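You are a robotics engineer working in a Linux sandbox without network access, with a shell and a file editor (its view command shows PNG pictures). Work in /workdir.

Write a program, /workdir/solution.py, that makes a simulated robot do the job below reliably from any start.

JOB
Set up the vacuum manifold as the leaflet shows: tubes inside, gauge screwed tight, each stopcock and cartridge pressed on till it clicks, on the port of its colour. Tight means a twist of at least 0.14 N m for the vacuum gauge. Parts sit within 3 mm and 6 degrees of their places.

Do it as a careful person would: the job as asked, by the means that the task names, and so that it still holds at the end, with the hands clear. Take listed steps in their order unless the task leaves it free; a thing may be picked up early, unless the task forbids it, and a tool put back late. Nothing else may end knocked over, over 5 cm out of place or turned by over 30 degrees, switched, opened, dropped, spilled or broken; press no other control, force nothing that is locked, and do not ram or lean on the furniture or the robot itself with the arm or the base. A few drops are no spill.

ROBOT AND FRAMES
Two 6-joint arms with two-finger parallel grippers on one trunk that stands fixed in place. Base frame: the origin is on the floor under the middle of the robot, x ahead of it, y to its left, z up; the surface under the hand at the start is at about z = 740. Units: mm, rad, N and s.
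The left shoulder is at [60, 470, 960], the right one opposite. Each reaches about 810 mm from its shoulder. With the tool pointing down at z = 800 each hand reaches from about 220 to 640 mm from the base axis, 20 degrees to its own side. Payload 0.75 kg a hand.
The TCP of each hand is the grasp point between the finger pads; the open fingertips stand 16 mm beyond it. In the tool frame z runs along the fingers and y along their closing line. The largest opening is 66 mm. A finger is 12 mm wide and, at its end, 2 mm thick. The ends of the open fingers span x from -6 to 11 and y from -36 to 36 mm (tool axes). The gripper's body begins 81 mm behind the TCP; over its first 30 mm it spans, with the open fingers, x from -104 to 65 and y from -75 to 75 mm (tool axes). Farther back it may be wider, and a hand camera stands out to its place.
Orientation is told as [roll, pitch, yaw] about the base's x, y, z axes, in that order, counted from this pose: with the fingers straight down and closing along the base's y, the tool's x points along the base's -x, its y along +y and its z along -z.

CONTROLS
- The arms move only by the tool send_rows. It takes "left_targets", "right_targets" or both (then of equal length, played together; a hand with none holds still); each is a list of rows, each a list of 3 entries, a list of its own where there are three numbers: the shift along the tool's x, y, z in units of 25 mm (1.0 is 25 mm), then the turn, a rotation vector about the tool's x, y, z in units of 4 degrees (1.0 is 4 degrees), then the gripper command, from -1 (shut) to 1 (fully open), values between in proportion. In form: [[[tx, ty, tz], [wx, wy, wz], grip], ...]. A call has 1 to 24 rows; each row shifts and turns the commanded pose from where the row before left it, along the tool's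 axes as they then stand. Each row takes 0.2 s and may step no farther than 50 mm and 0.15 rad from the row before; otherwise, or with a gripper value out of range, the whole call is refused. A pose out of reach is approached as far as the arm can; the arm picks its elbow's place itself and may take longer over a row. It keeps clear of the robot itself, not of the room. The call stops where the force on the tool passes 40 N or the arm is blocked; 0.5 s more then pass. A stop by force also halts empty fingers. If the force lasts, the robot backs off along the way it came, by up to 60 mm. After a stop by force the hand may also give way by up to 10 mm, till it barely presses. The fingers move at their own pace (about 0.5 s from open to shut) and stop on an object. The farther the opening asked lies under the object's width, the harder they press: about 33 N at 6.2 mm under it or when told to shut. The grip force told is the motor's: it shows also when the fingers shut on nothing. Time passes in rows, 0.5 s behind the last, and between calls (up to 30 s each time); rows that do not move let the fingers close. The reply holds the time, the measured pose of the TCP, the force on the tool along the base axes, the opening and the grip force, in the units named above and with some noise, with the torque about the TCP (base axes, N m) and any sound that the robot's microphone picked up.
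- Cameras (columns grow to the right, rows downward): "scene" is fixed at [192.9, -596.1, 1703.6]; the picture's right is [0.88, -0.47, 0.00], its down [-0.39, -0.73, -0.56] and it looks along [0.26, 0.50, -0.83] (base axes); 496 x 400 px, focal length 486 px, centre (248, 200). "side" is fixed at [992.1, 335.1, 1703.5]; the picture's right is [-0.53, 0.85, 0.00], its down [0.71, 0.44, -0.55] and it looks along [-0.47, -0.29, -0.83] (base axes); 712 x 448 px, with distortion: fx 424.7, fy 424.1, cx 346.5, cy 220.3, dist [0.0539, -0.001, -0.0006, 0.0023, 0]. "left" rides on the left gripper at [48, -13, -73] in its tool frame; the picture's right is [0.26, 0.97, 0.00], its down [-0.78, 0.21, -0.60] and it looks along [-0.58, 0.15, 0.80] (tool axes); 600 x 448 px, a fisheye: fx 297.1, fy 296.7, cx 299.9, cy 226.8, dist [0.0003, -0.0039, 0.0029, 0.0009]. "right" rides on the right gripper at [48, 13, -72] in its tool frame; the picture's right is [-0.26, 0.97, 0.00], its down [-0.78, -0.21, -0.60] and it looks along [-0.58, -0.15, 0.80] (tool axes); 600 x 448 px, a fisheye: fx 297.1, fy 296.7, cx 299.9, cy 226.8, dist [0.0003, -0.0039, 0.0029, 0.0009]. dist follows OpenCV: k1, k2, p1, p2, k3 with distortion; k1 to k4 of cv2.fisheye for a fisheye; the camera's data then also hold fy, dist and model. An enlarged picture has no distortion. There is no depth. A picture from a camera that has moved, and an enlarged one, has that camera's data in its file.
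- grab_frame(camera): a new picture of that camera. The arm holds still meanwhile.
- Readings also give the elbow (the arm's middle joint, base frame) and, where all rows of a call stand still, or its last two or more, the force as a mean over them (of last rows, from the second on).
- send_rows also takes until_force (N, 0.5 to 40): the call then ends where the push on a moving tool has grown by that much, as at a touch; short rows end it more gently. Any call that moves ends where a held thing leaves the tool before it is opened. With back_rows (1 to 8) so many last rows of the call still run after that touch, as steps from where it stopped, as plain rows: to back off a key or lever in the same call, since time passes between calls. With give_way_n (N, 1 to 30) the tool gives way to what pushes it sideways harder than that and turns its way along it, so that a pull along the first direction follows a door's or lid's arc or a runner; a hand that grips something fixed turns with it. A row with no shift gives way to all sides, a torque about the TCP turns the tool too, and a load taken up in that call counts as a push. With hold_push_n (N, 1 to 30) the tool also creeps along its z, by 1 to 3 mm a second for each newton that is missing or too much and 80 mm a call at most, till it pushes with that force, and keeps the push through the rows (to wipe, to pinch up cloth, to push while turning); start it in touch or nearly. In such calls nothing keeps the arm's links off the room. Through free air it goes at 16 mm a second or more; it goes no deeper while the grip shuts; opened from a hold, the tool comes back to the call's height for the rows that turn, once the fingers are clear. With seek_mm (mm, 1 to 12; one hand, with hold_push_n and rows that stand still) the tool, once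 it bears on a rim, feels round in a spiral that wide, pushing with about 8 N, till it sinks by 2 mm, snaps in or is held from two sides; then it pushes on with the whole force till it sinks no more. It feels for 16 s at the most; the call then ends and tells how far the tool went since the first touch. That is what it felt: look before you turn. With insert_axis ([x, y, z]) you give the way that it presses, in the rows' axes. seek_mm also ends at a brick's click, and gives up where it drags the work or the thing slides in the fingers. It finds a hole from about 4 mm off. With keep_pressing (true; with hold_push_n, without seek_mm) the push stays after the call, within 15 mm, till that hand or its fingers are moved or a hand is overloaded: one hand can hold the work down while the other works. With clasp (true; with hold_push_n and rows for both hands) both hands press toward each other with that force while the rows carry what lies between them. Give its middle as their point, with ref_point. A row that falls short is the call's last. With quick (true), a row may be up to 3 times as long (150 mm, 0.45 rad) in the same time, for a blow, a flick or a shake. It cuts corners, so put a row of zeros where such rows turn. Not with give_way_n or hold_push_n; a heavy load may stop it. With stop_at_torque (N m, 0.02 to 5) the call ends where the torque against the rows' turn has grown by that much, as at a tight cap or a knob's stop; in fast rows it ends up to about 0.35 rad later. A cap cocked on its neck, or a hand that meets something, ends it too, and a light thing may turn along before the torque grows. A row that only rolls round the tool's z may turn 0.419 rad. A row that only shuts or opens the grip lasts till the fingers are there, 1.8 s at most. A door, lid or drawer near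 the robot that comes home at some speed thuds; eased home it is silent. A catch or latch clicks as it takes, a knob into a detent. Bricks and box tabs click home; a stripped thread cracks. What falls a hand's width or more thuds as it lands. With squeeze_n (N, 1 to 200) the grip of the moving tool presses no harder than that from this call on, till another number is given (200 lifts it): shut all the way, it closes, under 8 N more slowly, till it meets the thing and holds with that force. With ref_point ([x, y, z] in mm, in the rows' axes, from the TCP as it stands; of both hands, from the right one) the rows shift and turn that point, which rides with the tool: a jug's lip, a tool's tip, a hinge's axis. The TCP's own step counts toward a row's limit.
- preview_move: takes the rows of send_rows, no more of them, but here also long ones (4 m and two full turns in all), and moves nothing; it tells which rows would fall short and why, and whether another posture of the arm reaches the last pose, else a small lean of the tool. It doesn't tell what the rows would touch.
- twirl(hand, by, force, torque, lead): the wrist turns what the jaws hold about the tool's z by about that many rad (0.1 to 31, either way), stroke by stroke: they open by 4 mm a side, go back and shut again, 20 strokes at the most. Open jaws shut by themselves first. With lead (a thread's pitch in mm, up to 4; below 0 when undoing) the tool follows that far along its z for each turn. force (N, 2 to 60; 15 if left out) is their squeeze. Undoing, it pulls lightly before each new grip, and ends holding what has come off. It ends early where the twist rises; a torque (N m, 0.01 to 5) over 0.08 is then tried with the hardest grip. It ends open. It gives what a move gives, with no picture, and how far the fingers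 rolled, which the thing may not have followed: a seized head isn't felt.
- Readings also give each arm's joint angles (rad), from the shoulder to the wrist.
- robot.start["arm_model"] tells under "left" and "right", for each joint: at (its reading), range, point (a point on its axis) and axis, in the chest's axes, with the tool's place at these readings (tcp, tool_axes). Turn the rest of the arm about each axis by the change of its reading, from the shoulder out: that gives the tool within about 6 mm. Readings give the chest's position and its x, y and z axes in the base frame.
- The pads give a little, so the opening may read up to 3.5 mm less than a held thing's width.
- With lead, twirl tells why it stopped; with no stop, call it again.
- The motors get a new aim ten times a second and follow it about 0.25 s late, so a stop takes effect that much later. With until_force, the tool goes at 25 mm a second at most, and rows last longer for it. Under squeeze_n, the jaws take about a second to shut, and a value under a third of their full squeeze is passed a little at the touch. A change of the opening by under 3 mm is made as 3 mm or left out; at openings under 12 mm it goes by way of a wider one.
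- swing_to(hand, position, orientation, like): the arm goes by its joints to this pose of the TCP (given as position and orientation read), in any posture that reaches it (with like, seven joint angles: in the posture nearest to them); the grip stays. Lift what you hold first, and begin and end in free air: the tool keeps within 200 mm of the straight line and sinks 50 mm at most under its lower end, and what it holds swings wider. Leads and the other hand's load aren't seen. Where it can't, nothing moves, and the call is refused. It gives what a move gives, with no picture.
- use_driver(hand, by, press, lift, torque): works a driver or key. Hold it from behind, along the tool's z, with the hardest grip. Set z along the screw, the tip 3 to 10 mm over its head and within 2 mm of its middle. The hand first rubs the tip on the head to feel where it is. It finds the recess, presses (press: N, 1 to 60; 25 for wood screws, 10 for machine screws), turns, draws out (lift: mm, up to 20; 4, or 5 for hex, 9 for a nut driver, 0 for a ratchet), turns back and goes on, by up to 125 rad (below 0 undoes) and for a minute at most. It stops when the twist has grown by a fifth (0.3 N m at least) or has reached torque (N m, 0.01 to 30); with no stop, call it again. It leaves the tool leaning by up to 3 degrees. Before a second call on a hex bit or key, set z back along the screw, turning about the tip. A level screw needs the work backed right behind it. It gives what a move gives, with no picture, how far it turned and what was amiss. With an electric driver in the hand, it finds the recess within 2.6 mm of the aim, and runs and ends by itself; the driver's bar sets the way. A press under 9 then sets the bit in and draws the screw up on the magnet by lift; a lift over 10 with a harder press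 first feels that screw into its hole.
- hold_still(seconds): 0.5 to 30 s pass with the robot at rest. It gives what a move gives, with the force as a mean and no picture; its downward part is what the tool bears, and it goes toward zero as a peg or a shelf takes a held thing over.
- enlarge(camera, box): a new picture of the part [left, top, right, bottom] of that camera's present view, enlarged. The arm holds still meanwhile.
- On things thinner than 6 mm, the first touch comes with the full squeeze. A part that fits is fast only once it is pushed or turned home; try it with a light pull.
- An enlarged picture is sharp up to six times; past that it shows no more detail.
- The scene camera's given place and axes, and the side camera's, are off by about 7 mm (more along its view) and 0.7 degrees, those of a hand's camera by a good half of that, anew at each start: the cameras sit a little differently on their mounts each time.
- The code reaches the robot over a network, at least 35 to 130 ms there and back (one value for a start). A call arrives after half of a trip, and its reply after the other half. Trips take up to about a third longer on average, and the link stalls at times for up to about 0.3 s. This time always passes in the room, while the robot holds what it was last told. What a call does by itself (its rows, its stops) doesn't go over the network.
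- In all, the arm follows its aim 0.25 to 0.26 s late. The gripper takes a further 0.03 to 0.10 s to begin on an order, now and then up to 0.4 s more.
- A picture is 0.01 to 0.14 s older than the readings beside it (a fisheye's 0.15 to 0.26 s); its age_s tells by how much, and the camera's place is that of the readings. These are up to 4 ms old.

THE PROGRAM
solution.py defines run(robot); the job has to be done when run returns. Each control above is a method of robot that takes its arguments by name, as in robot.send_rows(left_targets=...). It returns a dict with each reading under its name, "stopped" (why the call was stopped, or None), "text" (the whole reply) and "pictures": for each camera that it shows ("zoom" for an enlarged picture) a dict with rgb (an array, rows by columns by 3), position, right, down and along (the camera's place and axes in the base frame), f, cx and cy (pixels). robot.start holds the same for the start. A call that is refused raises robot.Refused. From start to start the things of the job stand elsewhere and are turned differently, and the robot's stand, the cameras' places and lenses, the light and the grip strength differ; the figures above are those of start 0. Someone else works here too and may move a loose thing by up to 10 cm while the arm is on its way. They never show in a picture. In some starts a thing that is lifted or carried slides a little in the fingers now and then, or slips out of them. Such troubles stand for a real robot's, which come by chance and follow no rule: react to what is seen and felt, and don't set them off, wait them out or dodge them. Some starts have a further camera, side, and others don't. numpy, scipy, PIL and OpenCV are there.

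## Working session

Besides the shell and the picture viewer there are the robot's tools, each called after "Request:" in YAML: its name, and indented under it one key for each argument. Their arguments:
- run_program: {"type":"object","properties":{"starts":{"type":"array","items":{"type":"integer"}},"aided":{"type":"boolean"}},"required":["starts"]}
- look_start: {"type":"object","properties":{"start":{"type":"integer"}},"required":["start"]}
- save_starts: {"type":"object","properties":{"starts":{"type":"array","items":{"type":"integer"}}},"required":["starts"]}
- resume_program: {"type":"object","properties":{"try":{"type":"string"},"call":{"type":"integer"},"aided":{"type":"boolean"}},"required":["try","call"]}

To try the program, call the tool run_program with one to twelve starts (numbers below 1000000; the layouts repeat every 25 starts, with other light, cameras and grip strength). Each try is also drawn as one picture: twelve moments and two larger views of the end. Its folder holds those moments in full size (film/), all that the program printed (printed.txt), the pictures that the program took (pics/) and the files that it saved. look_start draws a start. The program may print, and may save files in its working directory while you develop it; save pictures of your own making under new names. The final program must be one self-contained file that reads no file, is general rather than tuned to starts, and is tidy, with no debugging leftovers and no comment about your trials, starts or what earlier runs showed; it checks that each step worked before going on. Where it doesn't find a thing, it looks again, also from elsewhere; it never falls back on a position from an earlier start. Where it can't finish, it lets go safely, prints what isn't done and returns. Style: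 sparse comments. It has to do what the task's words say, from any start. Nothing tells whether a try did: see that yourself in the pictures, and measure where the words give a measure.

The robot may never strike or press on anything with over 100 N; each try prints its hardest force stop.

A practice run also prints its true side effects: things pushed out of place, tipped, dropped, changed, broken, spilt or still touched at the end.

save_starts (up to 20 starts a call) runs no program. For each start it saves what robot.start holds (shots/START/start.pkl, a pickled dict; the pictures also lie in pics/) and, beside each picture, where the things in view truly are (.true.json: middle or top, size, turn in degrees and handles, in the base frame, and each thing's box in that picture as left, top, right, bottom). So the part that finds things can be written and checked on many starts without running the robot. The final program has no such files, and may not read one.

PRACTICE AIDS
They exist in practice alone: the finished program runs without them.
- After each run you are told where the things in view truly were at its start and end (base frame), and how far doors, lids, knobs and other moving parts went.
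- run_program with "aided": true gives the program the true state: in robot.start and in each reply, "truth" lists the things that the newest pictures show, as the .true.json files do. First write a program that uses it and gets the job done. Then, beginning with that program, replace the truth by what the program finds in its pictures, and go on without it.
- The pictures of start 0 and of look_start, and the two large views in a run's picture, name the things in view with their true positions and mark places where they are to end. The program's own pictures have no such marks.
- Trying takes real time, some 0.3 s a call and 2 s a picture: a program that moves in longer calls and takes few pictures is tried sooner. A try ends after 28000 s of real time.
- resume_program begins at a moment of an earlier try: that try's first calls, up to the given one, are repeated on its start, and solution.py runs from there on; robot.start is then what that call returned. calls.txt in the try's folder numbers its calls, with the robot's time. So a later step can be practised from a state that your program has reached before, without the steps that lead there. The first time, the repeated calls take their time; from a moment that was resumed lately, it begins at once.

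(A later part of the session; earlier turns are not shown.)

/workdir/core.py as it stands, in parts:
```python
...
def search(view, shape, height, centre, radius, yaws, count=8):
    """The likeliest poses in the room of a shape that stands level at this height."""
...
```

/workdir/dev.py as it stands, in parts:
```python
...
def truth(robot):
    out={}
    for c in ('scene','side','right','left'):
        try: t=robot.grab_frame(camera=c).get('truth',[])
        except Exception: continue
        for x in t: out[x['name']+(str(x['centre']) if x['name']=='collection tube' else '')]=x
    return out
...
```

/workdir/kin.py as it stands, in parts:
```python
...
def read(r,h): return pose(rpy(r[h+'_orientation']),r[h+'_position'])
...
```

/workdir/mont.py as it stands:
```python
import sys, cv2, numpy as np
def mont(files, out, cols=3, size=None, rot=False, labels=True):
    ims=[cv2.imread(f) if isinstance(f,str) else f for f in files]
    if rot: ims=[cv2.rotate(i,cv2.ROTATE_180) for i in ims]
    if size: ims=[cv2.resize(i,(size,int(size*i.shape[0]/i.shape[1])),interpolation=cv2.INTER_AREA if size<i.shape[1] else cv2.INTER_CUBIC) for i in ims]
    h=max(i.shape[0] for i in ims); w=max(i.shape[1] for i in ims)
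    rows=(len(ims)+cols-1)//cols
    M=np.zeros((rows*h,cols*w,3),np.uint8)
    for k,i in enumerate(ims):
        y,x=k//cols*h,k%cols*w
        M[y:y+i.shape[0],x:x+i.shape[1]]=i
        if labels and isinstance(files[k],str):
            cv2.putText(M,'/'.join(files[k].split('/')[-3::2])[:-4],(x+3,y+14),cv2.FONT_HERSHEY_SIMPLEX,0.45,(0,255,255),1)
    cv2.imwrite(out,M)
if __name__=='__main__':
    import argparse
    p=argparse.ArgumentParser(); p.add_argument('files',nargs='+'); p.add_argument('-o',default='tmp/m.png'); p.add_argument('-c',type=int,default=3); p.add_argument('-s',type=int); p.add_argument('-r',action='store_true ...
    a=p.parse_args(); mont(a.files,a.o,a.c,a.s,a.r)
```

```bash
cd /workdir && cat src/b_shapes.py | sed -n 95,260p; cat tmp/devsol.py | head -30; sed -n 1,140p dev.py
```

```text
    def hides(self, points, eye, grow):
        hidden = np.zeros(len(points), bool)
        for planes in self.solids:
            start = points @ planes[:, :3].T + planes[:, 3] - grow
            slope = planes[:, :3] @ eye + planes[:, 3] - grow - start
            slope[np.abs(slope) < 1e-9] = 1e-9
            cross = -start / slope
            hidden |= np.where(slope < 0, cross, 0).max(1).clip(0) < np.where(slope > 0, cross, 1).min(1).clip(None, 1)
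        return hidden

    def distance(self, points):
        """A lower bound on the distance from the nearest point to the solids."""
        return min([(points @ p[:, :3].T + p[:, 3]).max(1).min() for p in self.solids + self.glass], default=np.inf)


def finger_edges(gap):
    shape = Shape(1.3)
    for side in (1, -1):
        y = side * gap / 2
        shape.line((4, y, 16), (-4, y, 16))
        shape.line((5.25, y + side * 3.04, 14), (13.2, y + side * 19.9, -25))
        shape.line((-5.45, y + side * 0.09, 14), (-25.15, y + side * 5.61, -40))
    return shape


# Cuts through a finger: z, least and greatest x, inner and outer y beyond half the opening.
FINGER = [(16, -5, 5, 0, 2.2), (-25, -19.7, 13.2, 4, 19.9), (-33, -22.6, 25, 5, 30), (-72, -36, 25, 8.8, 34)]


def finger_corners(gap, side, cuts):
    return [(x, side * (gap / 2 + y), z) for z, x0, x1, y0, y1 in cuts for x in (x0, x1) for y in (y0, y1)]


def hand_solids(gap):
    shape = Shape().box(-100, -10, -100, 100, -130, -69)
    for side, i in itertools.product((1, -1), range(len(FINGER) - 1)):
        shape.hull(finger_corners(gap, side, FINGER[i:i + 2]))
    return shape


def hand_points(gap, lens):
    """Points on the outside of a gripper with its cameras."""
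    cuts = [np.array(a) + (np.array(b) - a) * t
            for a, b, n in zip(FINGER, FINGER[1:], (8, 1, 3)) for t in np.arange(n + 1) / n]
    fingers = finger_corners(gap, 1, cuts) + finger_corners(gap, -1, cuts)
    body = list(itertools.product((-30, 0, 30), np.linspace(-75, 75, 7), (-81, -111)))
    housing = list(itertools.product((-104, -70), (-25, 0, 25), (-95, -140)))
    camera = lens + np.array(list(itertools.product((-12, 3, 18), (-14, 0, 14), (7, -18))))
    return np.vstack([fingers, body, housing, camera])


PORTS = [(-100.0 + 35 * i, -15.0) for i in range(5)]
GAUGE_PORT = (100.0, -15.0)
PORT_TOP = 47.0
RIM = 105.0
TANK_FLOOR = 8.0
LID_PLUG = 13.0
HOLE_TOP = 51.0
KNOB = (0.0, 18.0, 77.0)
KNOB_TOP = (0.0, 18.0, 83.0)
BAR = (-3.0, -15.2, 29.0)


def tank_shape():
    shape = Shape().rect(-130, 130, -58, 58, RIM).rect(-121.4, 121.4, -49.1, 49.1, RIM).faint(0.5)
    for a, b in itertools.product((-110, 110), (-40, 40)):
        shape.rect(a - 10, a + 10, b - 10, b + 10, 1.5)
    for wall in ((-130, -122, -58, 58), (122, 130, -58, 58), (-130, 130, -58, -50), (-130, 130, 50, 58)):
        shape.box(*wall, 0, RIM, glass=True).box(*wall, RIM - 2, RIM)
    return shape


def carrier_shape():
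    shape = Shape().rect(-119, 119, -47, 47, 4, corner=9).box(-119, 119, -47, 47, 0, 4)
    for x, y in PORTS:
        shape.ring(HOLE_TOP, 8.7, x, y)
    block = (-117, 57, -31, 1)
    shape.rect(*block, HOLE_TOP).box(*block, 4, HOLE_TOP).faint(0.6).posts(*block, 4, HOLE_TOP)
    shape.faint(0.3).rect(*block, 24.3).rect(-119, 119, -47, 47, 1.8, corner=9).faint(0.6)
    x, y = KNOB[:2]
    shape.flank(4, 66, 6, x, y).drum(4, 70, 6, x, y).flank(70, 89.5, 9, x, y).drum(70, 89.5, 9, x, y)
    return shape.ring(92, 6.5, x, y).drum(89, 92, 6.5, x, y)


def lid_shape():
    shape = Shape().rect(-130, 130, -58, 58, 21, corner=4).box(-130, 130, -58, 58, LID_PLUG, 21)
    for (x, y), outer, inner in zip(PORTS + [GAUGE_PORT], [8.4] * 5 + [9.9], [4.6] * 5 + [6.6]):
        shape.faint(1.0).rod(36, PORT_TOP, outer, x, y).faint(0.5).ring(PORT_TOP, inner, x, y)
    bar = (-114.5, 120, -29.9, -0.5)
    return shape.rect(*bar, 36, corner=3).box(*bar, 21, 36).box(-121, 121, -49, 49, 0, LID_PLUG)


def rack_shape(x0, x1, height):
    shape = Shape().rect(x0, x1, -22, 22, height).box(x0, x1, -22, 22, 0, height)
    return shape.faint(0.6).rect(x0, x1, -22, 22, 0).posts(x0, x1, -22, 22, 0, height)


class Kind:
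    """A kind of part, upright with its foot at the origin; its bands are (z, radius, whether coloured)."""

    def __init__(self, name, shape, length, radius, grip, slots, foot, *bands):
        self.name, self.shape, self.length, self.radius = name, shape, length, radius
        self.grip, self.slots, self.foot, self.bands = grip, slots, foot, bands
        self.point = 0.0, 0.0, grip
        self.corners = np.vstack([Shape(6).ring(z, radius).points for z in np.linspace(0, length, 8)])


SLOTS = [-80.0, -40.0, 0.0, 40.0, 80.0]
TUBE = Kind('tube', Shape(1.5).faint(0.4).drum(0, 85, 8, glass=True).flank(8, 62, 8).rod(62, 78.2, 8).flank(78.2, 85, 8)
            .ring(85, 8), 85, 8, 70, SLOTS, 5, (50, 8, False))
LEVER = Shape().box(8.9, 12.2, -1.65, 1.65, 8.6, 28.4).hull(
    [(x, 4.2 * np.cos(a), 18.5 + 4.2 * np.sin(a)) for x in (-8, 9) for a in np.arange(12) * np.pi / 6])
STOPCOCK = Kind('stopcock', Shape(1.2).rod(9, 35, 7).drum(0, 9, 2).add(LEVER), 35, 7, 25, SLOTS, 7, (33, 5.5, True))
CARTRIDGE = Kind('cartridge', Shape(1.5).rod(39, 61, 7.85).rod(73, 75, 10.45).ring(75, 6.7)
                 .drum(10, 73, 7.75).drum(0, 10, 2, glass=True), 75, 7.75, 55, SLOTS, 5, (50, 7.85, True))
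GAUGE = Kind('gauge', Shape(1.5).rod(23, 42.2, 20).ring(43.4, 18).drum(21, 43.4, 18).faint(0.5).ring(21, 18)
             .rod(0.8, 10, 4.95).faint(0.3).flank(10, 21, 8.7).drum(10, 21, 8.2).ring(10, 8.7),
             43.4, 20, 32, [137.0], 7, (12, 8.2, True), (32, 20, False), (43.4, 6, False))


import sys; sys.path.insert(0,'/workdir')
from dev import *
def run(robot):
    N['dump']=1
    steps(Job(Proxy(robot)),ALL)
"""Development harness: logging, overlays and checkpoints around core.py."""
import json, sys, os, time, pickle, traceback, numpy as np, cv2
import core
from core import *
np.set_printoptions(precision=1,suppress=True,linewidth=200,legacy='1.25')
N={'call':0,'pic':0}
def overlay(view,shape,X,im=None,k=1):
    if im is None: im=cv2.resize(view.rgb[...,::-1].astype(np.uint8),None,fx=k,fy=k,interpolation=cv2.INTER_CUBIC)
    P,uv,n,w,sh=view.edges(shape,X)
    if len(P):
        off,f=view.nearest_edge(uv,n,3,2.0)
        for p,o,g in zip(uv,off,f): cv2.circle(im,tuple((((p+.5)*k-.5)*16).astype(int)),18,(0,255,0) if g and abs(o)<1.1 else (0,0,255),-1,cv2.LINE_AA,4)
    return im
def save(name,im):
    os.makedirs('ov',exist_ok=True); cv2.imwrite(f"ov/{N['call']:03d}_{name}.jpg",im,[1,90])
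class Proxy:
    def __init__(s,robot): s.r=robot; s.start=robot.start; s.Refused=robot.Refused
    def __getattr__(s,k):
        f=getattr(s.r,k)
        def g(**kw):
            N['call']+=1
            r=f(**kw)
            if k in('enlarge','grab_frame') and 'truth' in r: N['truth']=r['truth']; print(json.dumps([N['call'],r['truth']]),file=open('truth.txt','a'))
            extra=[l for l in r['text'].split('\n') if l and not l.startswith(('stops so far','time_s','left_','right_','chest','left joints','right joints')) and k not in('enlarge','grab_frame')]
            if extra or r.get('stopped'): log('  >>',k,r.get('stopped'),'|',' / '.join(extra)[:400])
            return r
        return g
def log(*a): print(f"[{N['call']}]",*a,file=open('log.txt','a'),flush=True)
def wrapm(cls,name,after):
    f=getattr(cls,name)
    def g(s,*a,**k):
        t=time.process_time(); r=f(s,*a,**k); after(s,r,time.process_time()-t,*a,**k); return r
    setattr(cls,name,g)
_init=Fit.__init__
def finit(s,view,shape,X,*a,**k):
    _init(s,view,shape,X,*a,**k); s.view,s.shape,s.X0=view,shape,X; N.setdefault('fits',[]).append(s); N['fits']=N['fits'][-30:]
Fit.__init__=finit
_refit=core.refit
def refit2(*a,**k):
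    f=_refit(*a,**k); N['last']=f; N.setdefault('refits',[]).append(f); N['refits']=N['refits'][-3:]; return f
core.refit=refit2
_bs=core.best_slot
def bs2(view,shape,fit,pitch):
    f=_bs(view,shape,fit,pitch); N['slot']=f
    if f is not fit: log('SLOT switch %.2f -> %.2f'%(fit.score,f.score))
    return f
core.best_slot=bs2
def bestfit(view=None):
    v=view or N['fits'][-1].view; sh=N['fits'][-1].shape
    return max([f for f in N['fits'] if f.view is v and f.shape is sh],key=lambda f:f.score)
def a_lens(s,r,t,arm):
    f=bestfit(); log('lens',arm.side,r,'%.2f'%f.score,arm.lens[:3,3],np.degrees(rotvec(arm.lens[:3,:3])),'%.1fs'%t); save('lens',overlay(f.view,f.shape,f.X))
def a_hunt(s,r,t,arm,view,thing,*a):
    fs=[f for f in N['fits'] if f.view is view and f.shape is N['fits'][-1].shape]
    log('hunt',arm.side,thing.name,None if r is None else ((view.camera@r.X)[:3,3],round(yaw_of(view.camera@r.X),1),'lean %.1f'%lean_of(view.camera@r.X),'%.2f %.2f'%(r.score,r.share)),'all',' '.join('%.2f/%.2f'%(f.score,f.share) for f in fs),'%.1fs'%t)
    log('   best',[(round(f.score,2),round(lean_of(view.camera@f.X)),round((view.camera@f.X)[2,3]),[round(float(saturation(c)),2) for c in s.colours(view,thing,f.X).values()]) for f in sorted(fs,key=lambda f:-f.score*f.share**.5)[:1]])
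    f=r or bestfit(view); save('hunt_'+thing.name.replace(' ','_'),overlay(view,f.shape,f.X))
def a_measure(s,r,t,arm,thing,*a,**k):
    f=N['last'] if thing.fallen else N['slot']; d=untwist(inv(N['pred'])@f.X)
    log('measure',arm.side,thing.name,'FAIL' if r is None else (r[:3,3],round(yaw_of(r),1),'lean %.1f'%lean_of(r)),'sc %.2f sh %.2f n %d'%(f.score,f.share,f.count),'d',d[:3],np.degrees(d[3:]),'%.1fs'%t)
    save(thing.name.replace(' ','_'),overlay(f.view,f.shape,f.X)); dump(thing.name,f,thing.parts)
_m=Skills.measure
def m2(s,arm,thing,*a,**k):
    N['pred']=inv(arm.place()@arm.lens)@thing.pose; return _m(s,arm,thing,*a,**k)
Skills.measure=m2
wrapm(Skills,'calibrate_lens',a_lens); wrapm(Skills,'hunt',a_hunt); wrapm(Skills,'measure',a_measure)
def a_move(name):
    def f(s,r,t,arm,goal,*a,**k):
        h=arm.place(); log(name,arm.side,goal[:3,3],'miss',h[:3,3]-goal[:3,3],'%.1f deg'%np.degrees(apart(h,goal)[1]),'gap',arm.gap,'str %.0f'%arm.stretch(goal),'q5 %.2f'%arm.q[4],'bias',arm.bias*1000)
    return f
for n in ('travel','slide'): wrapm(Skills,n,a_move(n))
def report(job):
    for arm in job.arms: log('calib',arm.side,np.degrees(arm.offsets),arm.flange[:3,3],np.degrees(rotvec(arm.flange[:3,:3])))
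    for t in job.room.things: log('thing',t.name,t.spot)
def checkpoint(job,name):
    rb=job.robot; job.robot=None
    for a in job.arms: a.robot=None
    keep={k:job.__dict__.pop(k) for k in ('view','fit') if k in job.__dict__}
    pickle.dump((N['call'],job),open(f'ck_{name}.pkl','wb'))
    job.robot=rb; job.__dict__.update(keep); log('checkpoint',name)
def restore(robot,f):
    N['call'],job=pickle.load(open(f,'rb')); job.robot=Proxy(robot)
    kinds={k.name:k for k in (TUBE,STOPCOCK,CARTRIDGE,GAUGE)}
    for t,b in zip(job.room.things,Room(job.arms).things):
        t.__dict__.setdefault('hues',{}); t.body=b.body; t.parts,t.slots=[{k:(kinds[v[0].name],v[1]) for k,v in p.items()} for p in (t.parts,t.slots)]
    return job
def a_inspect(s,r,t,arm,*a,**k):
    f=N['last']; H=arm.held.pose if r else arm.lens@f.X; d=untwist(inv(N['held'])@H); p=apply(H,arm.held.point)
    log('inspect',arm.held.name,r,'sc %.2f sh %.2f n %d'%(f.score,f.share,f.count),'pinch',p,'tip d',H[:3,3]-N['held'][:3,3],'rot',np.degrees(N['held'][:3,:3]@d[3:]),'lean %.1f'%lean_of(arm.place()@H),'gap',arm.gap,'%.1fs'%t)
    save('held_'+arm.held.name.replace(' ','_'),overlay(f.view,f.shape,f.X)); dump('held_'+arm.held.name,f,{})
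_i=Handling.inspect
def i2(s,arm,*a,**k):
    N['held']=arm.held.pose.copy(); return _i(s,arm,*a,**k)
Handling.inspect=i2
wrapm(Handling,'inspect',a_inspect)
def frc(arm): return np.array(arm.reply.get(arm.side+'_mean force') or arm.reply[arm.side+'_contact_force'])
def a_lower(s,r,t,arm,goal,height,push=0,**k):
    d=untwist(inv(goal)@arm.place()@arm.held.pose); log('lower to',round(height,1),'push',push,'got',d[:3],np.degrees(d[3:]),'F',frc(arm),'gap',arm.gap)
wrapm(Handling,'lower',a_lower)
wrapm(Skills,'jaws',lambda s,r,t,*a,**k:log('jaws',[(x.side,o,x.gap,x.reply[x.side+'_grasp_force'],x.place()[:3,3]) for x,o in a]))
wrapm(Job,'tank_place',lambda s,r,t:log('tank_place',r[:3,3],yaw_of(r),'%.1fs'%t))
wrapm(Job,'take',lambda s,r,t,*a:log('took',a[1],'%.1fs'%t))
_lt=core.lever_turn
def lt2(*a):
    r=_lt(*a); log('lever',r); return r
core.lever_turn=lt2
_rg=Job.regain
def rg2(s):
    log('RETRY',repr(sys.exc_info()[1])); checkpoint(s,'retry%d'%N['call'])
    names=[a.held.name for a in s.arms if a.held]; _rg(s)
    if N.get('aided'): log('TRUTH',[(k[:18],v['centre'],v['tilt'],v['yaw']) for k,v in truth(s.robot).items() if any(n in k for n in names+['tank'])])
Job.regain=rg2
wrapm(Job,'read_colours',lambda s,r,t,*a:log('colours',np.degrees(np.angle(r)),np.abs(r)*100))
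def steps(job,names):
    N['aided']='truth' in job.robot.start
    try:
        for n in names:
            log('=====',n); p=n.split(':'); job.attempt(getattr(job,p[0]),*map(int,p[1:])); checkpoint(job,n.replace(':',''))
    except Exception: log(traceback.format_exc()); print('AT',n,N['call'],traceback.format_exc()[-200:]); job.give_up()
    report(job); judge(job)

_l=Arm.learn
def l2(s):
    print(s.side,s.load,*s.q,*s.sense,*(s.angles(s.aim)-s.lead(s.q,0*s.sense)+s.bias),file=open('learn.txt','a')); _l(s)
Arm.learn=l2
def a_watch(s,r,t):
    arm=s.left; f=N['refits'][-2]
    log('watch held sc %.2f n %d'%(f.score,f.count),'FAIL' if r is None else (untwist(inv(r)@arm.place()@arm.held.pose)*[1,1,1,57,57,57],'vs tank',untwist(inv(s.room.tank.pose)@r)*[1,1,1,57,57,57]))
    im=overlay(f.view,s.room.tank.shape(),N['last'].X); f.view.blockers=f.view.blockers[:1]; save('watch',overlay(f.view,f.shape,f.X,im))
wrapm(Job,'watch',a_watch)

_s=Skills.send
def s2(s,rows,**k):
    _s(s,rows,**k)
    for a in rows:
        aim=a.aim; g=a.felt_aim()
        print(N['call'],a.side,a.load,a.push,*a.q,*(g[:3,3]-aim[:3,3]),*rotvec(g[:3,:3]@aim[:3,:3].T),*(a.angles(g)-a.angles(aim)),*a.sense,file=open('drift.txt','a'))
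Skills.send=s2

def a_roll(s,r,t,goal,*a,**k):
```

```bash
cd /workdir && ls runs/057_start136/ov | sed -n 20,50p; python3 mont.py runs/057_start136/ov/0{73,78,82,86,90,94}*.jpg runs/057_start136/ov/1{00,01,10}*held*.jpg -o tmp/a.png -c 3 -s 520; python3 - <<'E'
import json
for l in open('runs/057_start136/truth.txt'):
    c,t=json.loads(l)
    if 69<=c<=111:
        print(c,[(x.get('name'),{k:v for k,v in x.items() if k in('middle','top','turn','centre','yaw','tilt')}) for x in (t if isinstance(t,list) else t.values()) if 'carrier' in str(x.get('name')) or 'tank' in str(x.get('name'))])
E
```

```text
034_tank.jpg
037_tank.jpg
040_tank.jpg
044_tank.jpg
047_tank.jpg
059_tank.jpg
062_tube_carrier.jpg
065_tube_carrier.jpg
069_held_tube_carrier.jpg
073_held_tube_carrier.jpg
074_tank.jpg
074_watch.jpg
078_tank.jpg
078_watch.jpg
082_held_tube_carrier.jpg
086_held_tube_carrier.jpg
087_tank.jpg
087_watch.jpg
090_tank.jpg
090_watch.jpg
094_held_tube_carrier.jpg
100_held_tube_carrier.jpg
101_tank.jpg
101_watch.jpg
103_tank.jpg
103_watch.jpg
110_held_tube_carrier.jpg
150_held_tube_carrier.jpg
69 [('manifold tank', {'centre': [304.0, 7.0, 793.0], 'yaw': -90.0, 'tilt': 0}), ('tube carrier', {'centre': [449.0, 384.0, 826.0], 'yaw': -117.0, 'tilt': 0})]
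73 [('manifold tank', {'centre': [304.0, 7.0, 793.0], 'yaw': -90.0, 'tilt': 0}), ('tube carrier', {'centre': [303.0, 6.0, 919.0], 'yaw': -90.0, 'tilt': 1})]
74 [('manifold tank', {'centre': [304.0, 7.0, 793.0], 'yaw': -90.0, 'tilt': 0}), ('tube carrier', {'centre': [303.0, 7.0, 919.0], 'yaw': -90.0, 'tilt': 1})]
78 [('manifold tank', {'centre': [304.0, 7.0, 793.0], 'yaw': -90.0, 'tilt': 0}), ('tube carrier', {'centre': [302.0, 6.0, 905.0], 'yaw': -90.0, 'tilt': 0})]
82 [('manifold tank', {'centre': [304.0, 7.0, 793.0], 'yaw': -90.0, 'tilt': 0}), ('tube carrier', {'centre': [301.0, 5.0, 890.0], 'yaw': -90.0, 'tilt': 1})]
86 [('manifold tank', {'centre': [304.0, 7.0, 793.0], 'yaw': -90.0, 'tilt': 0}), ('tube carrier', {'centre': [304.0, 8.0, 913.0], 'yaw': -90.0, 'tilt': 2})]
87 [('manifold tank', {'centre': [304.0, 7.0, 793.0], 'yaw': -90.0, 'tilt': 0}), ('tube carrier', {'centre': [304.0, 8.0, 913.0], 'yaw': -90.0, 'tilt': 2})]
90 [('manifold tank', {'centre': [304.0, 7.0, 793.0], 'yaw': -90.0, 'tilt': 0}), ('tube carrier', {'centre': [300.0, 6.0, 903.0], 'yaw': -90.0, 'tilt': 1})]
94 [('manifold tank', {'centre': [304.0, 7.0, 793.0], 'yaw': -90.0, 'tilt': 0}), ('tube carrier', {'centre': [303.0, 4.0, 879.0], 'yaw': -91.0, 'tilt': 7})]
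100 [('manifold tank', {'centre': [304.0, 7.0, 793.0], 'yaw': -90.0, 'tilt': 0}), ('tube carrier', {'centre': [302.0, -3.0, 917.0], 'yaw': -90.0, 'tilt': 25})]
101 [('manifold tank', {'centre': [304.0, 7.0, 793.0], 'yaw': -90.0, 'tilt': 0}), ('tube carrier', {'centre': [302.0, -3.0, 917.0], 'yaw': -90.0, 'tilt': 25})]
103 [('manifold tank', {'centre': [304.0, 7.0, 793.0], 'yaw': -90.0, 'tilt': 0}), ('tube carrier', {'centre': [302.0, -2.0, 909.0], 'yaw': -90.0, 'tilt': 25})]
110 [('manifold tank', {'centre': [304.0, 7.0, 793.0], 'yaw': -90.0, 'tilt': 0}), ('tube carrier', {'centre': [304.0, -3.0, 885.0], 'yaw': -90.0, 'tilt': 25})][ WARN:0@0.038] global loadsave.cpp:275 findDecoder imread_('runs/057_start136/ov/101*held*.jpg'): can't open/read file: check file path/integrity
Traceback (most recent call last):
  File "/workdir/mont.py", line 18, in <module>
    a=p.parse_args(); mont(a.files,a.o,a.c,a.s,a.r)
                      ~~~~^^^^^^^^^^^^^^^^^^^^^^^^^
  File "/workdir/mont.py", line 5, in mont
    if size: ims=[cv2.resize(i,(size,int(size*i.shape[0]/i.shape[1])),interpolation=cv2.INTER_AREA if size<i.shape[1] else cv2.INTER_CUBIC) for i in ims]
                                              ^^^^^^^
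AttributeError: 'NoneType' object has no attribute 'shape'
```

View /workdir/tmp/a.png

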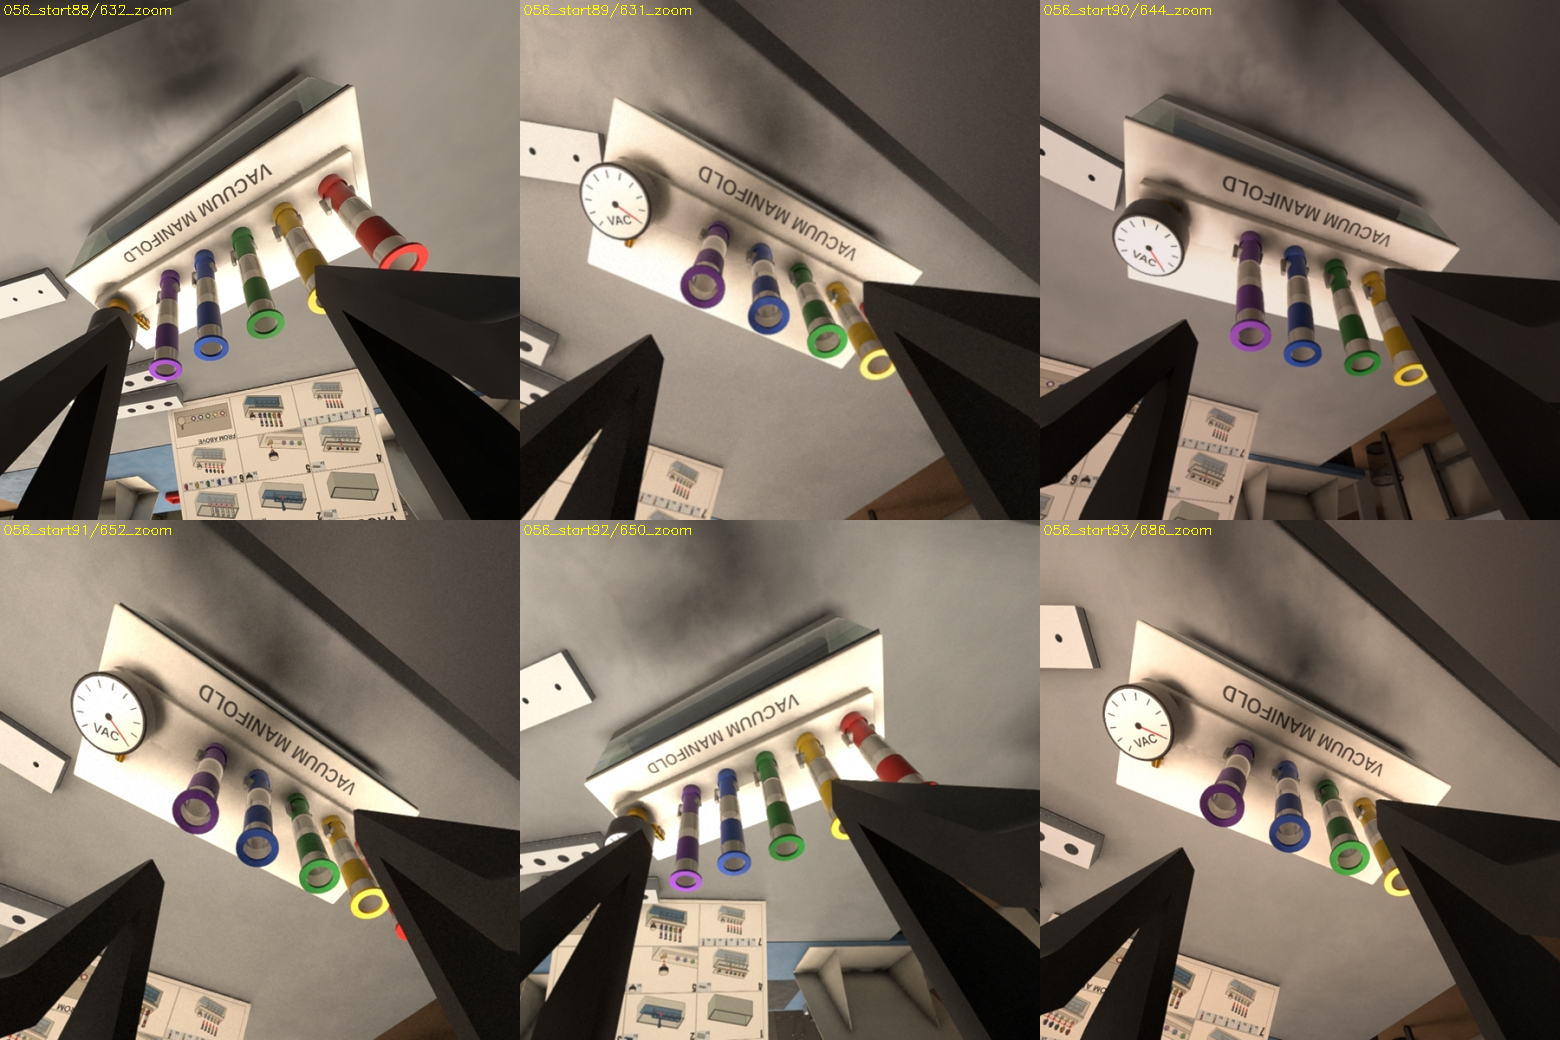

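```bash
cd /workdir && O=runs/057_start136/ov; python3 mont.py $O/073*.jpg $O/078_watch.jpg $O/082*.jpg $O/090_watch.jpg $O/094*.jpg $O/100*.jpg -o tmp/a.png -c 3 -s 520
```

```text
(no output)
```

View /workdir/tmp/a.png

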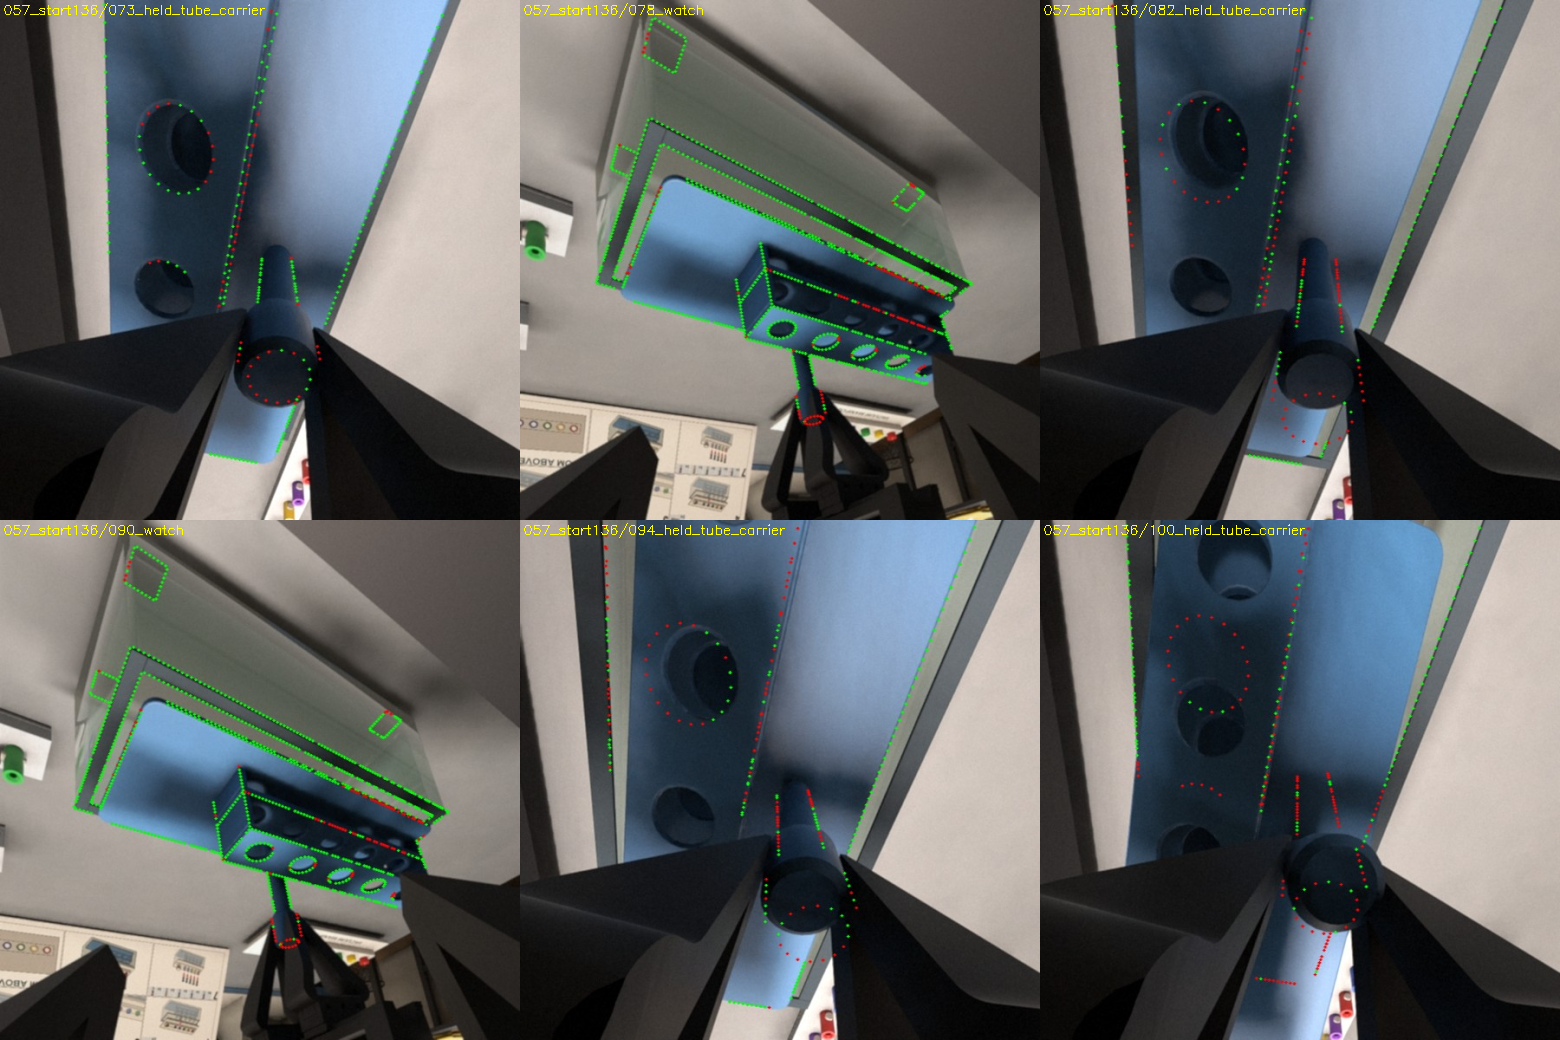

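```bash
cd /workdir && cat src/c_vision.py | sed -n 1,200p
```

```text
# ---------------------------------------------------------------- vision

class View:
    """A picture, the camera's pose, and the (shape, pose in the camera, margin) of what may block the sight."""

    def __init__(self, picture, camera=np.eye(4)):
        self.camera, self.blockers = camera, []
        self.rgb = picture['rgb'].astype(np.float32)
        self.image = cv2.GaussianBlur(np.sqrt(self.rgb * 255), (0, 0), 0.7)
        self.size = np.array(self.rgb.shape[1::-1])
        self.focal = np.array([picture['f'], picture.get('fy', picture['f'])])
        self.centre = np.array([picture['cx'], picture['cy']]) - 0.5
        self.dist = picture['dist'] if picture.get('model') == 'fisheye' else None

    def project(self, points):
        if self.dist is None:
            return points[..., :2] / np.maximum(points[..., 2:], 1e-3) * self.focal + self.centre
        r = np.hypot(points[..., 0], points[..., 1]) + 1e-9
        angle = np.arctan2(r, points[..., 2])
        bent = angle * np.polyval([*self.dist[::-1], 1], np.minimum(angle, 1.3) ** 2)
        return points[..., :2] * (bent / r)[..., None] * self.focal + self.centre

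    def sample(self, pixels, image=None):
        pixels = pixels.astype(np.float32)
        return cv2.remap(self.image if image is None else image, pixels[..., 0], pixels[..., 1],
                         cv2.INTER_LINEAR, borderMode=cv2.BORDER_REPLICATE)

    def sees(self, points):
        pixels = self.project(points)
        seen = (points[:, 2] > 5) & (pixels > 4).all(1) & (pixels < self.size - 5).all(1)
        for shape, X, margin in self.blockers:
            seen[seen] = ~shape.hides(apply(inv(X), points[seen]), inv(X)[:3, 3], margin)
        return seen

    def edges(self, shape, X):
        """The shape's edges in sight: points, pixels, normals, weights, and their share of all that face the camera."""
        eye = inv(X)[:3, 3]
        points, dirs, weights = shape.outline(eye)
        facing = ~shape.hides(points, eye, -0.3)
        seen = facing & self.sees(apply(X, points))
        points, dirs, weights = points[seen], dirs[seen], weights[seen]
        pixels = self.project(apply(X, points))
        normals = unit(self.project(apply(X, points + 0.05 * dirs)) - pixels)[:, ::-1] * [1, -1]
        keep = np.unique((pixels // 4) @ [1, 1000] * 4 + direction_bins(normals) // 2, return_index=True)[1]
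        return points[keep], pixels[keep], normals[keep], weights[keep], seen.sum() / max(facing.sum(), 1)

    def nearest_edge(self, pixels, normals, span, floor):
        """How far along each normal the likeliest edge lies, and whether there is one."""
        steps = np.arange(-span - 2, span + 3.0)
        across = pixels[:, None] + steps[None, :, None] * normals[:, None]
        along = (normals[:, ::-1] * [1, -1])[:, None]
        profile = sum(self.sample(across + k * along) for k in (-1.5, 0, 1.5)) / 3
        slope = np.linalg.norm(profile[:, 2:] - profile[:, :-2], axis=-1) / 2
        before, here, after = slope[:, :-2], slope[:, 1:-1], slope[:, 2:]
        peaks = (here >= before) & (here > after) & (here > floor)
        merit = peaks * np.sqrt(here) * np.exp(-(steps[2:-2] / span) ** 2)
        best = np.arange(len(pixels)), merit.argmax(1)
        bend = np.minimum(before[best] - 2 * here[best] + after[best], -1e-6)
        found = peaks[best]
        return found * (steps[2:-2][best[1]] + (before[best] - after[best]) / (2 * bend)), found

    def colour(self, points):
        """Median colour at the points in sight, with the cast of the light taken out; None if they are hidden."""
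        seen = self.sees(points)
        if not seen.any():
            return None
        return np.median(self.sample(self.project(points[seen])[None], self.rgb)[0], axis=0) / self.white()

    def white(self):
        pixels = self.rgb[::6, ::6].reshape(-1, 3) + 1
        grey = pixels[(pixels.min(1) > 0.6 * pixels.max(1)) & (pixels.max(1) > 50) & (pixels.max(1) < 245)]
        return np.median(grey / grey.mean(1, keepdims=True), axis=0) if len(grey) > 50 else np.ones(3)


class Fit:
    """The pose X of a shape in the camera; score is the share of its edge points in sight that lie on an edge."""

    def __init__(self, view, shape, X, sigma, spans=(14, 10, 7, 5, 4, 3, 3), frame=np.eye(4), floor=2.0):
        self.X, self.score, self.share, self.count, self.total, self.info = X, 0.0, 0.0, 0, 1.0, np.zeros((6, 6))
        prior, back = inv(X @ frame), inv(frame)
        stiffness = np.diag(1 / np.square(sigma if len(sigma) == 6 else np.repeat(sigma, 3)))
        for span in spans:
            points, pixels, normals, weights, self.share = view.edges(shape, self.X)
            if len(points) < 8:
                self.score = 0.0
                return
            offset, found = view.nearest_edge(pixels, normals, span, floor)
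            goal, scale = pixels + offset[:, None] * normals, max(span / 4, 0.7)
            nudged = [view.project(apply(self.X @ frame @ twist(step) @ back, points)) for step in 1e-4 * np.eye(6)]
            slopes = ((np.array(nudged) - pixels) * normals).sum(2).T / 1e-4
            for _ in range(3):
                error = ((goal - view.project(apply(self.X, points))) * normals).sum(1)
                weight = found * weights / (1 + (error / scale) ** 2) ** 2 / (2 * scale) ** 2
                self.info = slopes.T @ (weight[:, None] * slopes)
                pull = slopes.T @ (weight * error) - stiffness @ untwist(prior @ self.X @ frame)
                self.X = self.X @ frame @ twist(np.linalg.solve(self.info + stiffness, pull)) @ back
            hits = found & (np.abs(error) < 1.1)
            self.score, self.count, self.total = hits @ weights / weights.sum(), hits.sum(), weights.sum()


def edge_maps(image, full=6.0):
    """Eight blurred maps of how clear an edge is, one for each direction of its normal."""
    gx, gy = cv2.Sobel(image, -1, 1, 0) / 8, cv2.Sobel(image, -1, 0, 1) / 8
    slopes = [np.linalg.norm(gx * np.cos(a) + gy * np.sin(a), axis=-1) for a in np.arange(8) * np.pi / 8]
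    maps = []
    for k in range(8):
        clear = cv2.dilate(np.clip((slopes[k] - slopes[(k + 4) % 8]) / full, 0, 1), np.ones((3, 3)))
        clear = cv2.GaussianBlur(clear, (0, 0), 1.5)
        maps.append(clear - cv2.blur(clear, (25, 25)))
    return np.array(maps)


def direction_bins(normals):
    return np.round(np.arctan2(normals[:, 1], normals[:, 0]) * 8 / np.pi).astype(int) % 8


def search(view, shape, height, centre, radius, yaws, count=8):
    """The likeliest poses in the room of a shape that stands level at this height."""
    cell, pad = 2.0, 90
    half = int(radius / cell) + pad
    grid = np.stack(np.meshgrid(*[np.arange(-half, half + 1) * cell + c for c in centre[:2]]), -1)
    keep = (shape.dirs[:, 2] == 0) & (shape.points[:, 2] > 1) & ~shape.hides(shape.points, np.array([0, 0, 1e4]), -0.3)
    keep = np.flatnonzero(keep)[::max(1, keep.sum() // 130)]
    points, dirs, weights = shape.points[keep], shape.dirs[keep], shape.weights[keep].tolist()
    maps = {}
    for z in np.unique(points[:, 2]):
        plane = apply(inv(view.camera), np.dstack([grid, np.full(grid.shape[:2], height + z)]))
        seen = view.sees(plane[::4, ::4].reshape(-1, 3)).reshape(plane[::4, ::4].shape[:2]).astype(np.float32)
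        seen = cv2.erode(cv2.resize(seen, grid.shape[1::-1]), np.ones((5, 5)))
        maps[z] = edge_maps(view.sample(view.project(plane))) * seen
    width = 2 * (half - pad) + 1
    found = []
    for yaw in yaws:
        cells = np.round(apply(spin(yaw), points)[:, :2] / cell).astype(int) + pad
        bins = direction_bins(apply(spin(yaw + 90), dirs))
        total = sum(weight * maps[z][k, j:j + width:2, i:i + width:2]
                    for z, k, (i, j), weight in zip(points[:, 2], bins, cells, weights))
        for _ in range(3):
            j, i = np.unravel_index(total.argmax(), total.shape)
            found.append((total[j, i], *grid[2 * j + pad, 2 * i + pad], yaw))
            total[max(j - 4, 0):j + 5, max(i - 4, 0):i + 5] = -np.inf
    best = []
    for _, x, y, yaw in sorted(found, reverse=True):
        if len(best) < count and all(np.hypot(x - a, y - b) > 15 or abs(wrap(yaw - c)) > 8 for a, b, c in best):
            best.append((x, y, yaw))
    return [shift(x, y, height) @ spin(yaw) for x, y, yaw in best]


def scan(view, shape, poses, plane, count=3, reach=28):
    """Slides each of many poses in the room along a frame's x and y; gives those whose edges then fit best."""
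    back, axes, found = inv(view.camera), plane[:3, :2].T, []
    size = np.ptp(shape.points, axis=0).max() * view.focal[0] / np.linalg.norm((back @ poses[len(poses) // 2])[:3, 3])
    scale = min(90 / size, 1)
    maps = edge_maps(cv2.resize(view.image, None, fx=scale, fy=scale, interpolation=cv2.INTER_AREA), 10.0)
    maps = np.pad(maps, ((0, 0), (reach, reach), (reach, reach)))
    for T in poses:
        _, pixels, normals, weights, share = view.edges(shape, back @ T)
        if share > 0.25 and len(pixels) > 10:
            marks = list(zip(weights, direction_bins(normals), (pixels * scale).astype(int)))[::len(pixels) // 80 + 1]
            total = sum(weight * maps[k, j:j + 2 * reach + 1:2, i:i + 2 * reach + 1:2] for weight, k, (i, j) in marks)
            here, *beside = scale * view.project(apply(back, T[:3, 3] + np.vstack([[0, 0, 0], axes])))
            step = 2 * np.array(np.unravel_index(total.argmax(), total.shape))[::-1] - reach
            found.append((total.max() / len(marks) ** 0.8, shift(*np.linalg.solve((beside - here).T, step) @ axes) @ T))
    return [T for _, T in sorted(found, key=lambda option: -option[0])[:count]]


def best_guesses(view, shape, X, guesses, count):
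    """Of many poses of a shape near X, those whose edges fall best on the picture's."""
    maps = np.pad(edge_maps(cv2.pyrDown(view.image), 10.0), ((0, 0), (1, 1), (1, 1)))
    points, _, normals, weights, _ = view.edges(shape, X)
    bins, merits = direction_bins(normals), []
    for guess in guesses:
        i, j = (view.project(apply(guess, points)) / 2 + 1.5).astype(int).clip(0, np.array(maps.shape[:0:-1]) - 1).T
        merits.append(maps[bins, j, i] @ weights)
    return [guesses[i] for i in np.argsort(merits)[::-1][:count]]


def refit(view, shape, X, sigma, moves, frame=np.eye(4)):
    """The best fit near X; long edges alone can hold a fit at a wrong place, so the moves round it are tried too."""
    fit, centre = Fit(view, shape, X, sigma, frame=frame), X
    moves = np.array([frame @ twist(move) @ inv(frame) for move in itertools.product(*moves)])
    for _ in range(2):
        if fit.score > 0.92:
            break
        guesses = best_guesses(view, shape, centre, centre @ moves, 4)
        fits = [fit] + [Fit(view, shape, guess, sigma, (7, 5, 4, 3, 3), frame) for guess in guesses]
        most = max(fit.total for fit in fits)
        merits = [(fit.score - 0.4) * fit.total / most - 0.003 * apart(fit.X @ frame, X @ frame)[0] for fit in fits]
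        fit = fits[np.argmax(merits)]
        centre = fit.X
    return fit


def best_slot(view, shape, fit, pitch):
    """A row of like parts also fits fairly well one place along or end for end, so those poses are compared."""
    others = [Fit(view, shape, fit.X @ spin(yaw) @ shift(x=x), (5, 0.025))
              for yaw in (0, 180) for x in (-pitch, 0, pitch) if pitch and fit.score < 0.9]
    return max([fit] + [other for other in others if other.score > fit.score + 0.05 and other.share > 0.5],
               key=lambda fit: fit.score)
```

```bash
cd /workdir && python3 - <<'E'
import glob,re
for f in sorted(glob.glob('runs/05[0-7]_*/log.txt')+glob.glob('runs/04[5-9]_*/log.txt')):
    L=open(f).read().split('\n')
    out=[]
    for i,l in enumerate(L):
        if ' dip_in ' in l:
            p=[x for x in L[max(0,i-4):i] if 'inspect' in x]
            if not p: continue
            m=re.search(r'inspect (.*?) (True|False) sc ([\d.]+)',p[-1])
            out.append('%s:%s%s/%s'%(m[1][-3:],m[2][0],m[3],l.split('dip_in ')[1][0]))
    if out: print(f[5:-8],' '.join(out))
E
ls tmp | head -100; du -sh runs tmp; df -h . | tail -1
```

```text
051_start14 ier:T0.85/T lid:T0.85/T
051_start20 ier:T0.90/T lid:T0.91/T lid:T0.89/F lid:T0.89/T lid:T0.91/T lid:T0.88/F lid:T0.89/F lid:T0.88/F lid:T0.90/F lid:T0.89/F lid:T0.89/F lid:T0.90/T lid:T0.91/F lid:T0.88/F lid:T0.89/F lid:T0.89/F lid:T0.90/F lid:T0.91/T lid:T0.90/F lid:T0.91/F lid:T0.93/F lid:T0.93/F lid:T0.92/F lid:T0.92/F lid:T0.90/F lid:T0.88/F lid:T0.91/F lid:T0.90/F lid:T0.90/F lid:T0.91/F lid:T0.91/F
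051_start22 ier:T0.61/F ier:T0.75/T
051_start24 ier:T0.86/T lid:T0.87/T
052_start20 ier:T0.90/T lid:T0.91/T
052_start22 ier:T0.87/F ier:T0.86/T lid:T0.89/T
052_start45 ier:T0.84/T lid:T0.91/T
052_start49 ier:T0.88/T lid:T0.85/T
053_start63 ier:T0.89/F ier:T0.91/T lid:T0.86/T
053_start64 ier:T0.82/F ier:T0.83/T lid:T0.82/T
053_start65 ier:T0.81/T
053_start66 ier:T0.75/F ier:T0.81/T lid:T0.81/T
053_start67 ier:T0.82/T lid:T0.83/T
053_start68 ier:T0.86/T lid:T0.89/T
053_start69 ier:T0.87/T lid:T0.84/T
053_start70 ier:T0.86/T lid:T0.88/F lid:T0.89/T
053_start71 ier:F0.51/F ier:T0.56/F ier:T0.81/T lid:T0.91/T
053_start72 ier:T0.86/T lid:T0.89/T
053_start73 ier:T0.84/T lid:T0.88/T
053_start74 ier:T0.88/T lid:T0.88/F lid:T0.87/T
055_start113 ier:T0.65/F ier:T0.70/T lid:T0.83/T
055_start114 ier:T0.85/T lid:T0.87/F lid:T0.86/T
055_start115 ier:T0.86/T lid:T0.90/T
055_start116 ier:T0.83/F ier:T0.87/F ier:T0.81/T lid:T0.86/T
055_start117 ier:T0.87/T lid:T0.90/T
055_start120 ier:T0.81/T lid:T0.81/T
057_start125 ier:F0.53/F ier:T0.84/T lid:T0.87/T
057_start126 ier:T0.82/F ier:T0.90/F ier:T0.88/T lid:T0.86/T
057_start127 ier:T0.87/F ier:T0.82/T lid:T0.85/T
057_start128 ier:T0.79/T lid:T0.90/T
057_start129 ier:F0.67/F ier:T0.84/T lid:T0.87/T
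057_start130 ier:T0.89/T lid:T0.85/T
057_start131 ier:T0.87/T lid:T0.89/T
057_start132 ier:T0.86/T lid:T0.86/T
057_start133 ier:T0.86/T lid:T0.83/T
057_start134 ier:T0.90/T lid:T0.88/T
057_start135 ier:T0.87/T lid:T0.88/T
057_start136 ier:F0.62/F ier:F0.60/T ier:T0.78/F
__pycache__
a.png
b.png
ba0.png
ba1.png
ba2.png
ba3.png
ba4.png
ba5.png
body.py
c.png
carr.py
devsol.py
drag.py
drag2.py
dropsol.py
e54.py
ed.py
events.py
f395.jpg
f409.jpg
f414.jpg
fallback_027.py
farlid.py
final_043.py
final_056.py
fr.py
fr2.py
fr3.py
fr4.py
fr5.py
fr6.py
fr7.py
fr8.py
fr9.py
g1.py
g2.py
gV.pkl
h.py
init.pkl
jstat.py
jumps.py
lever.py
lever2.py
lever3.py
lever4.py
lever5.py
lever6.py
mkres.py
moved.py
moved2.py
obs.pkl
off2.py
reach.py
rg.py
slides.py
src_v1
src_v10
src_v2
src_v3
src_v4
src_v5
src_v6
src_v7
src_v8
src_v9
strays.py
tanksol.py
tr.py
w
yaws.py
zstat.py
32G	runs
173M	tmp
/dev/vda        252G   34G   48G  42% /
```

```bash
cd /workdir && cat > tmp/dips.py <<'E'
import glob,re,json,sys,numpy as np
np.set_printoptions(precision=1,suppress=True,linewidth=200)
rows=[]
for f in sorted(sum([glob.glob('runs/%s_*/log.txt'%r) for r in sys.argv[1:]],[])):
    try: T={c:t for c,t in map(json.loads,open(f.replace('log.txt','truth.txt')))}
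    except Exception: continue
    L=open(f).read().split('\n')
    for i,l in enumerate(L):
        if ' dip_in ' in l:
            ins=[x for x in L[:i] if 'inspect' in x][-1]
            w=[x for x in L[:i] if 'watch held' in x][-1]
            name='carrier' if 'carrier' in ins else 'lid'
            num=lambda s:[float(x) for x in re.findall(r'-?\d+\.?\d*',s)]
            def rel(c):
                t=T.get(c)
                if not t: return None
                t=t if isinstance(t,list) else list(t.values())
                a=[x for x in t if 'tank' in x['name']]; b=[x for x in t if name in x['name']]
                if not a or not b: return None
                a,b=a[0],b[0]; y=np.radians(a['yaw']); d=np.subtract(b['centre'],a['centre'])
                return np.array([d[0]*np.cos(y)+d[1]*np.sin(y),-d[0]*np.sin(y)+d[1]*np.cos(y),d[2],b['yaw']-a['yaw'],b['tilt']])
            cw=int(num(w)[0]); ci=int(num(ins)[0])
            if 'FAIL' in w: continue
            bel=np.array(num(w.split('((')[1])[:6])
            st=[x for x in L[:i] if 'slide left' in x][-1]
            print(f[5:-8],name[:3],l.split('dip_in ')[1][0],'bel',bel[[0,1,5]],'true',rel(cw),'| end bel',np.array(num(l.split('dip_in ')[1])),'true',rel(ci),re.search(r'str \d+',st)[0])
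E
python3 tmp/dips.py 053 055 057 | grep " car " | cut -c1-190
```

```text
Traceback (most recent call last):
  File "/workdir/tmp/dips.py", line 24, in <module>
    bel=np.array(num(w.split('((')[1])[:6])
                     ~~~~~~~~~~~~~^^^
IndexError: list index out of range
```

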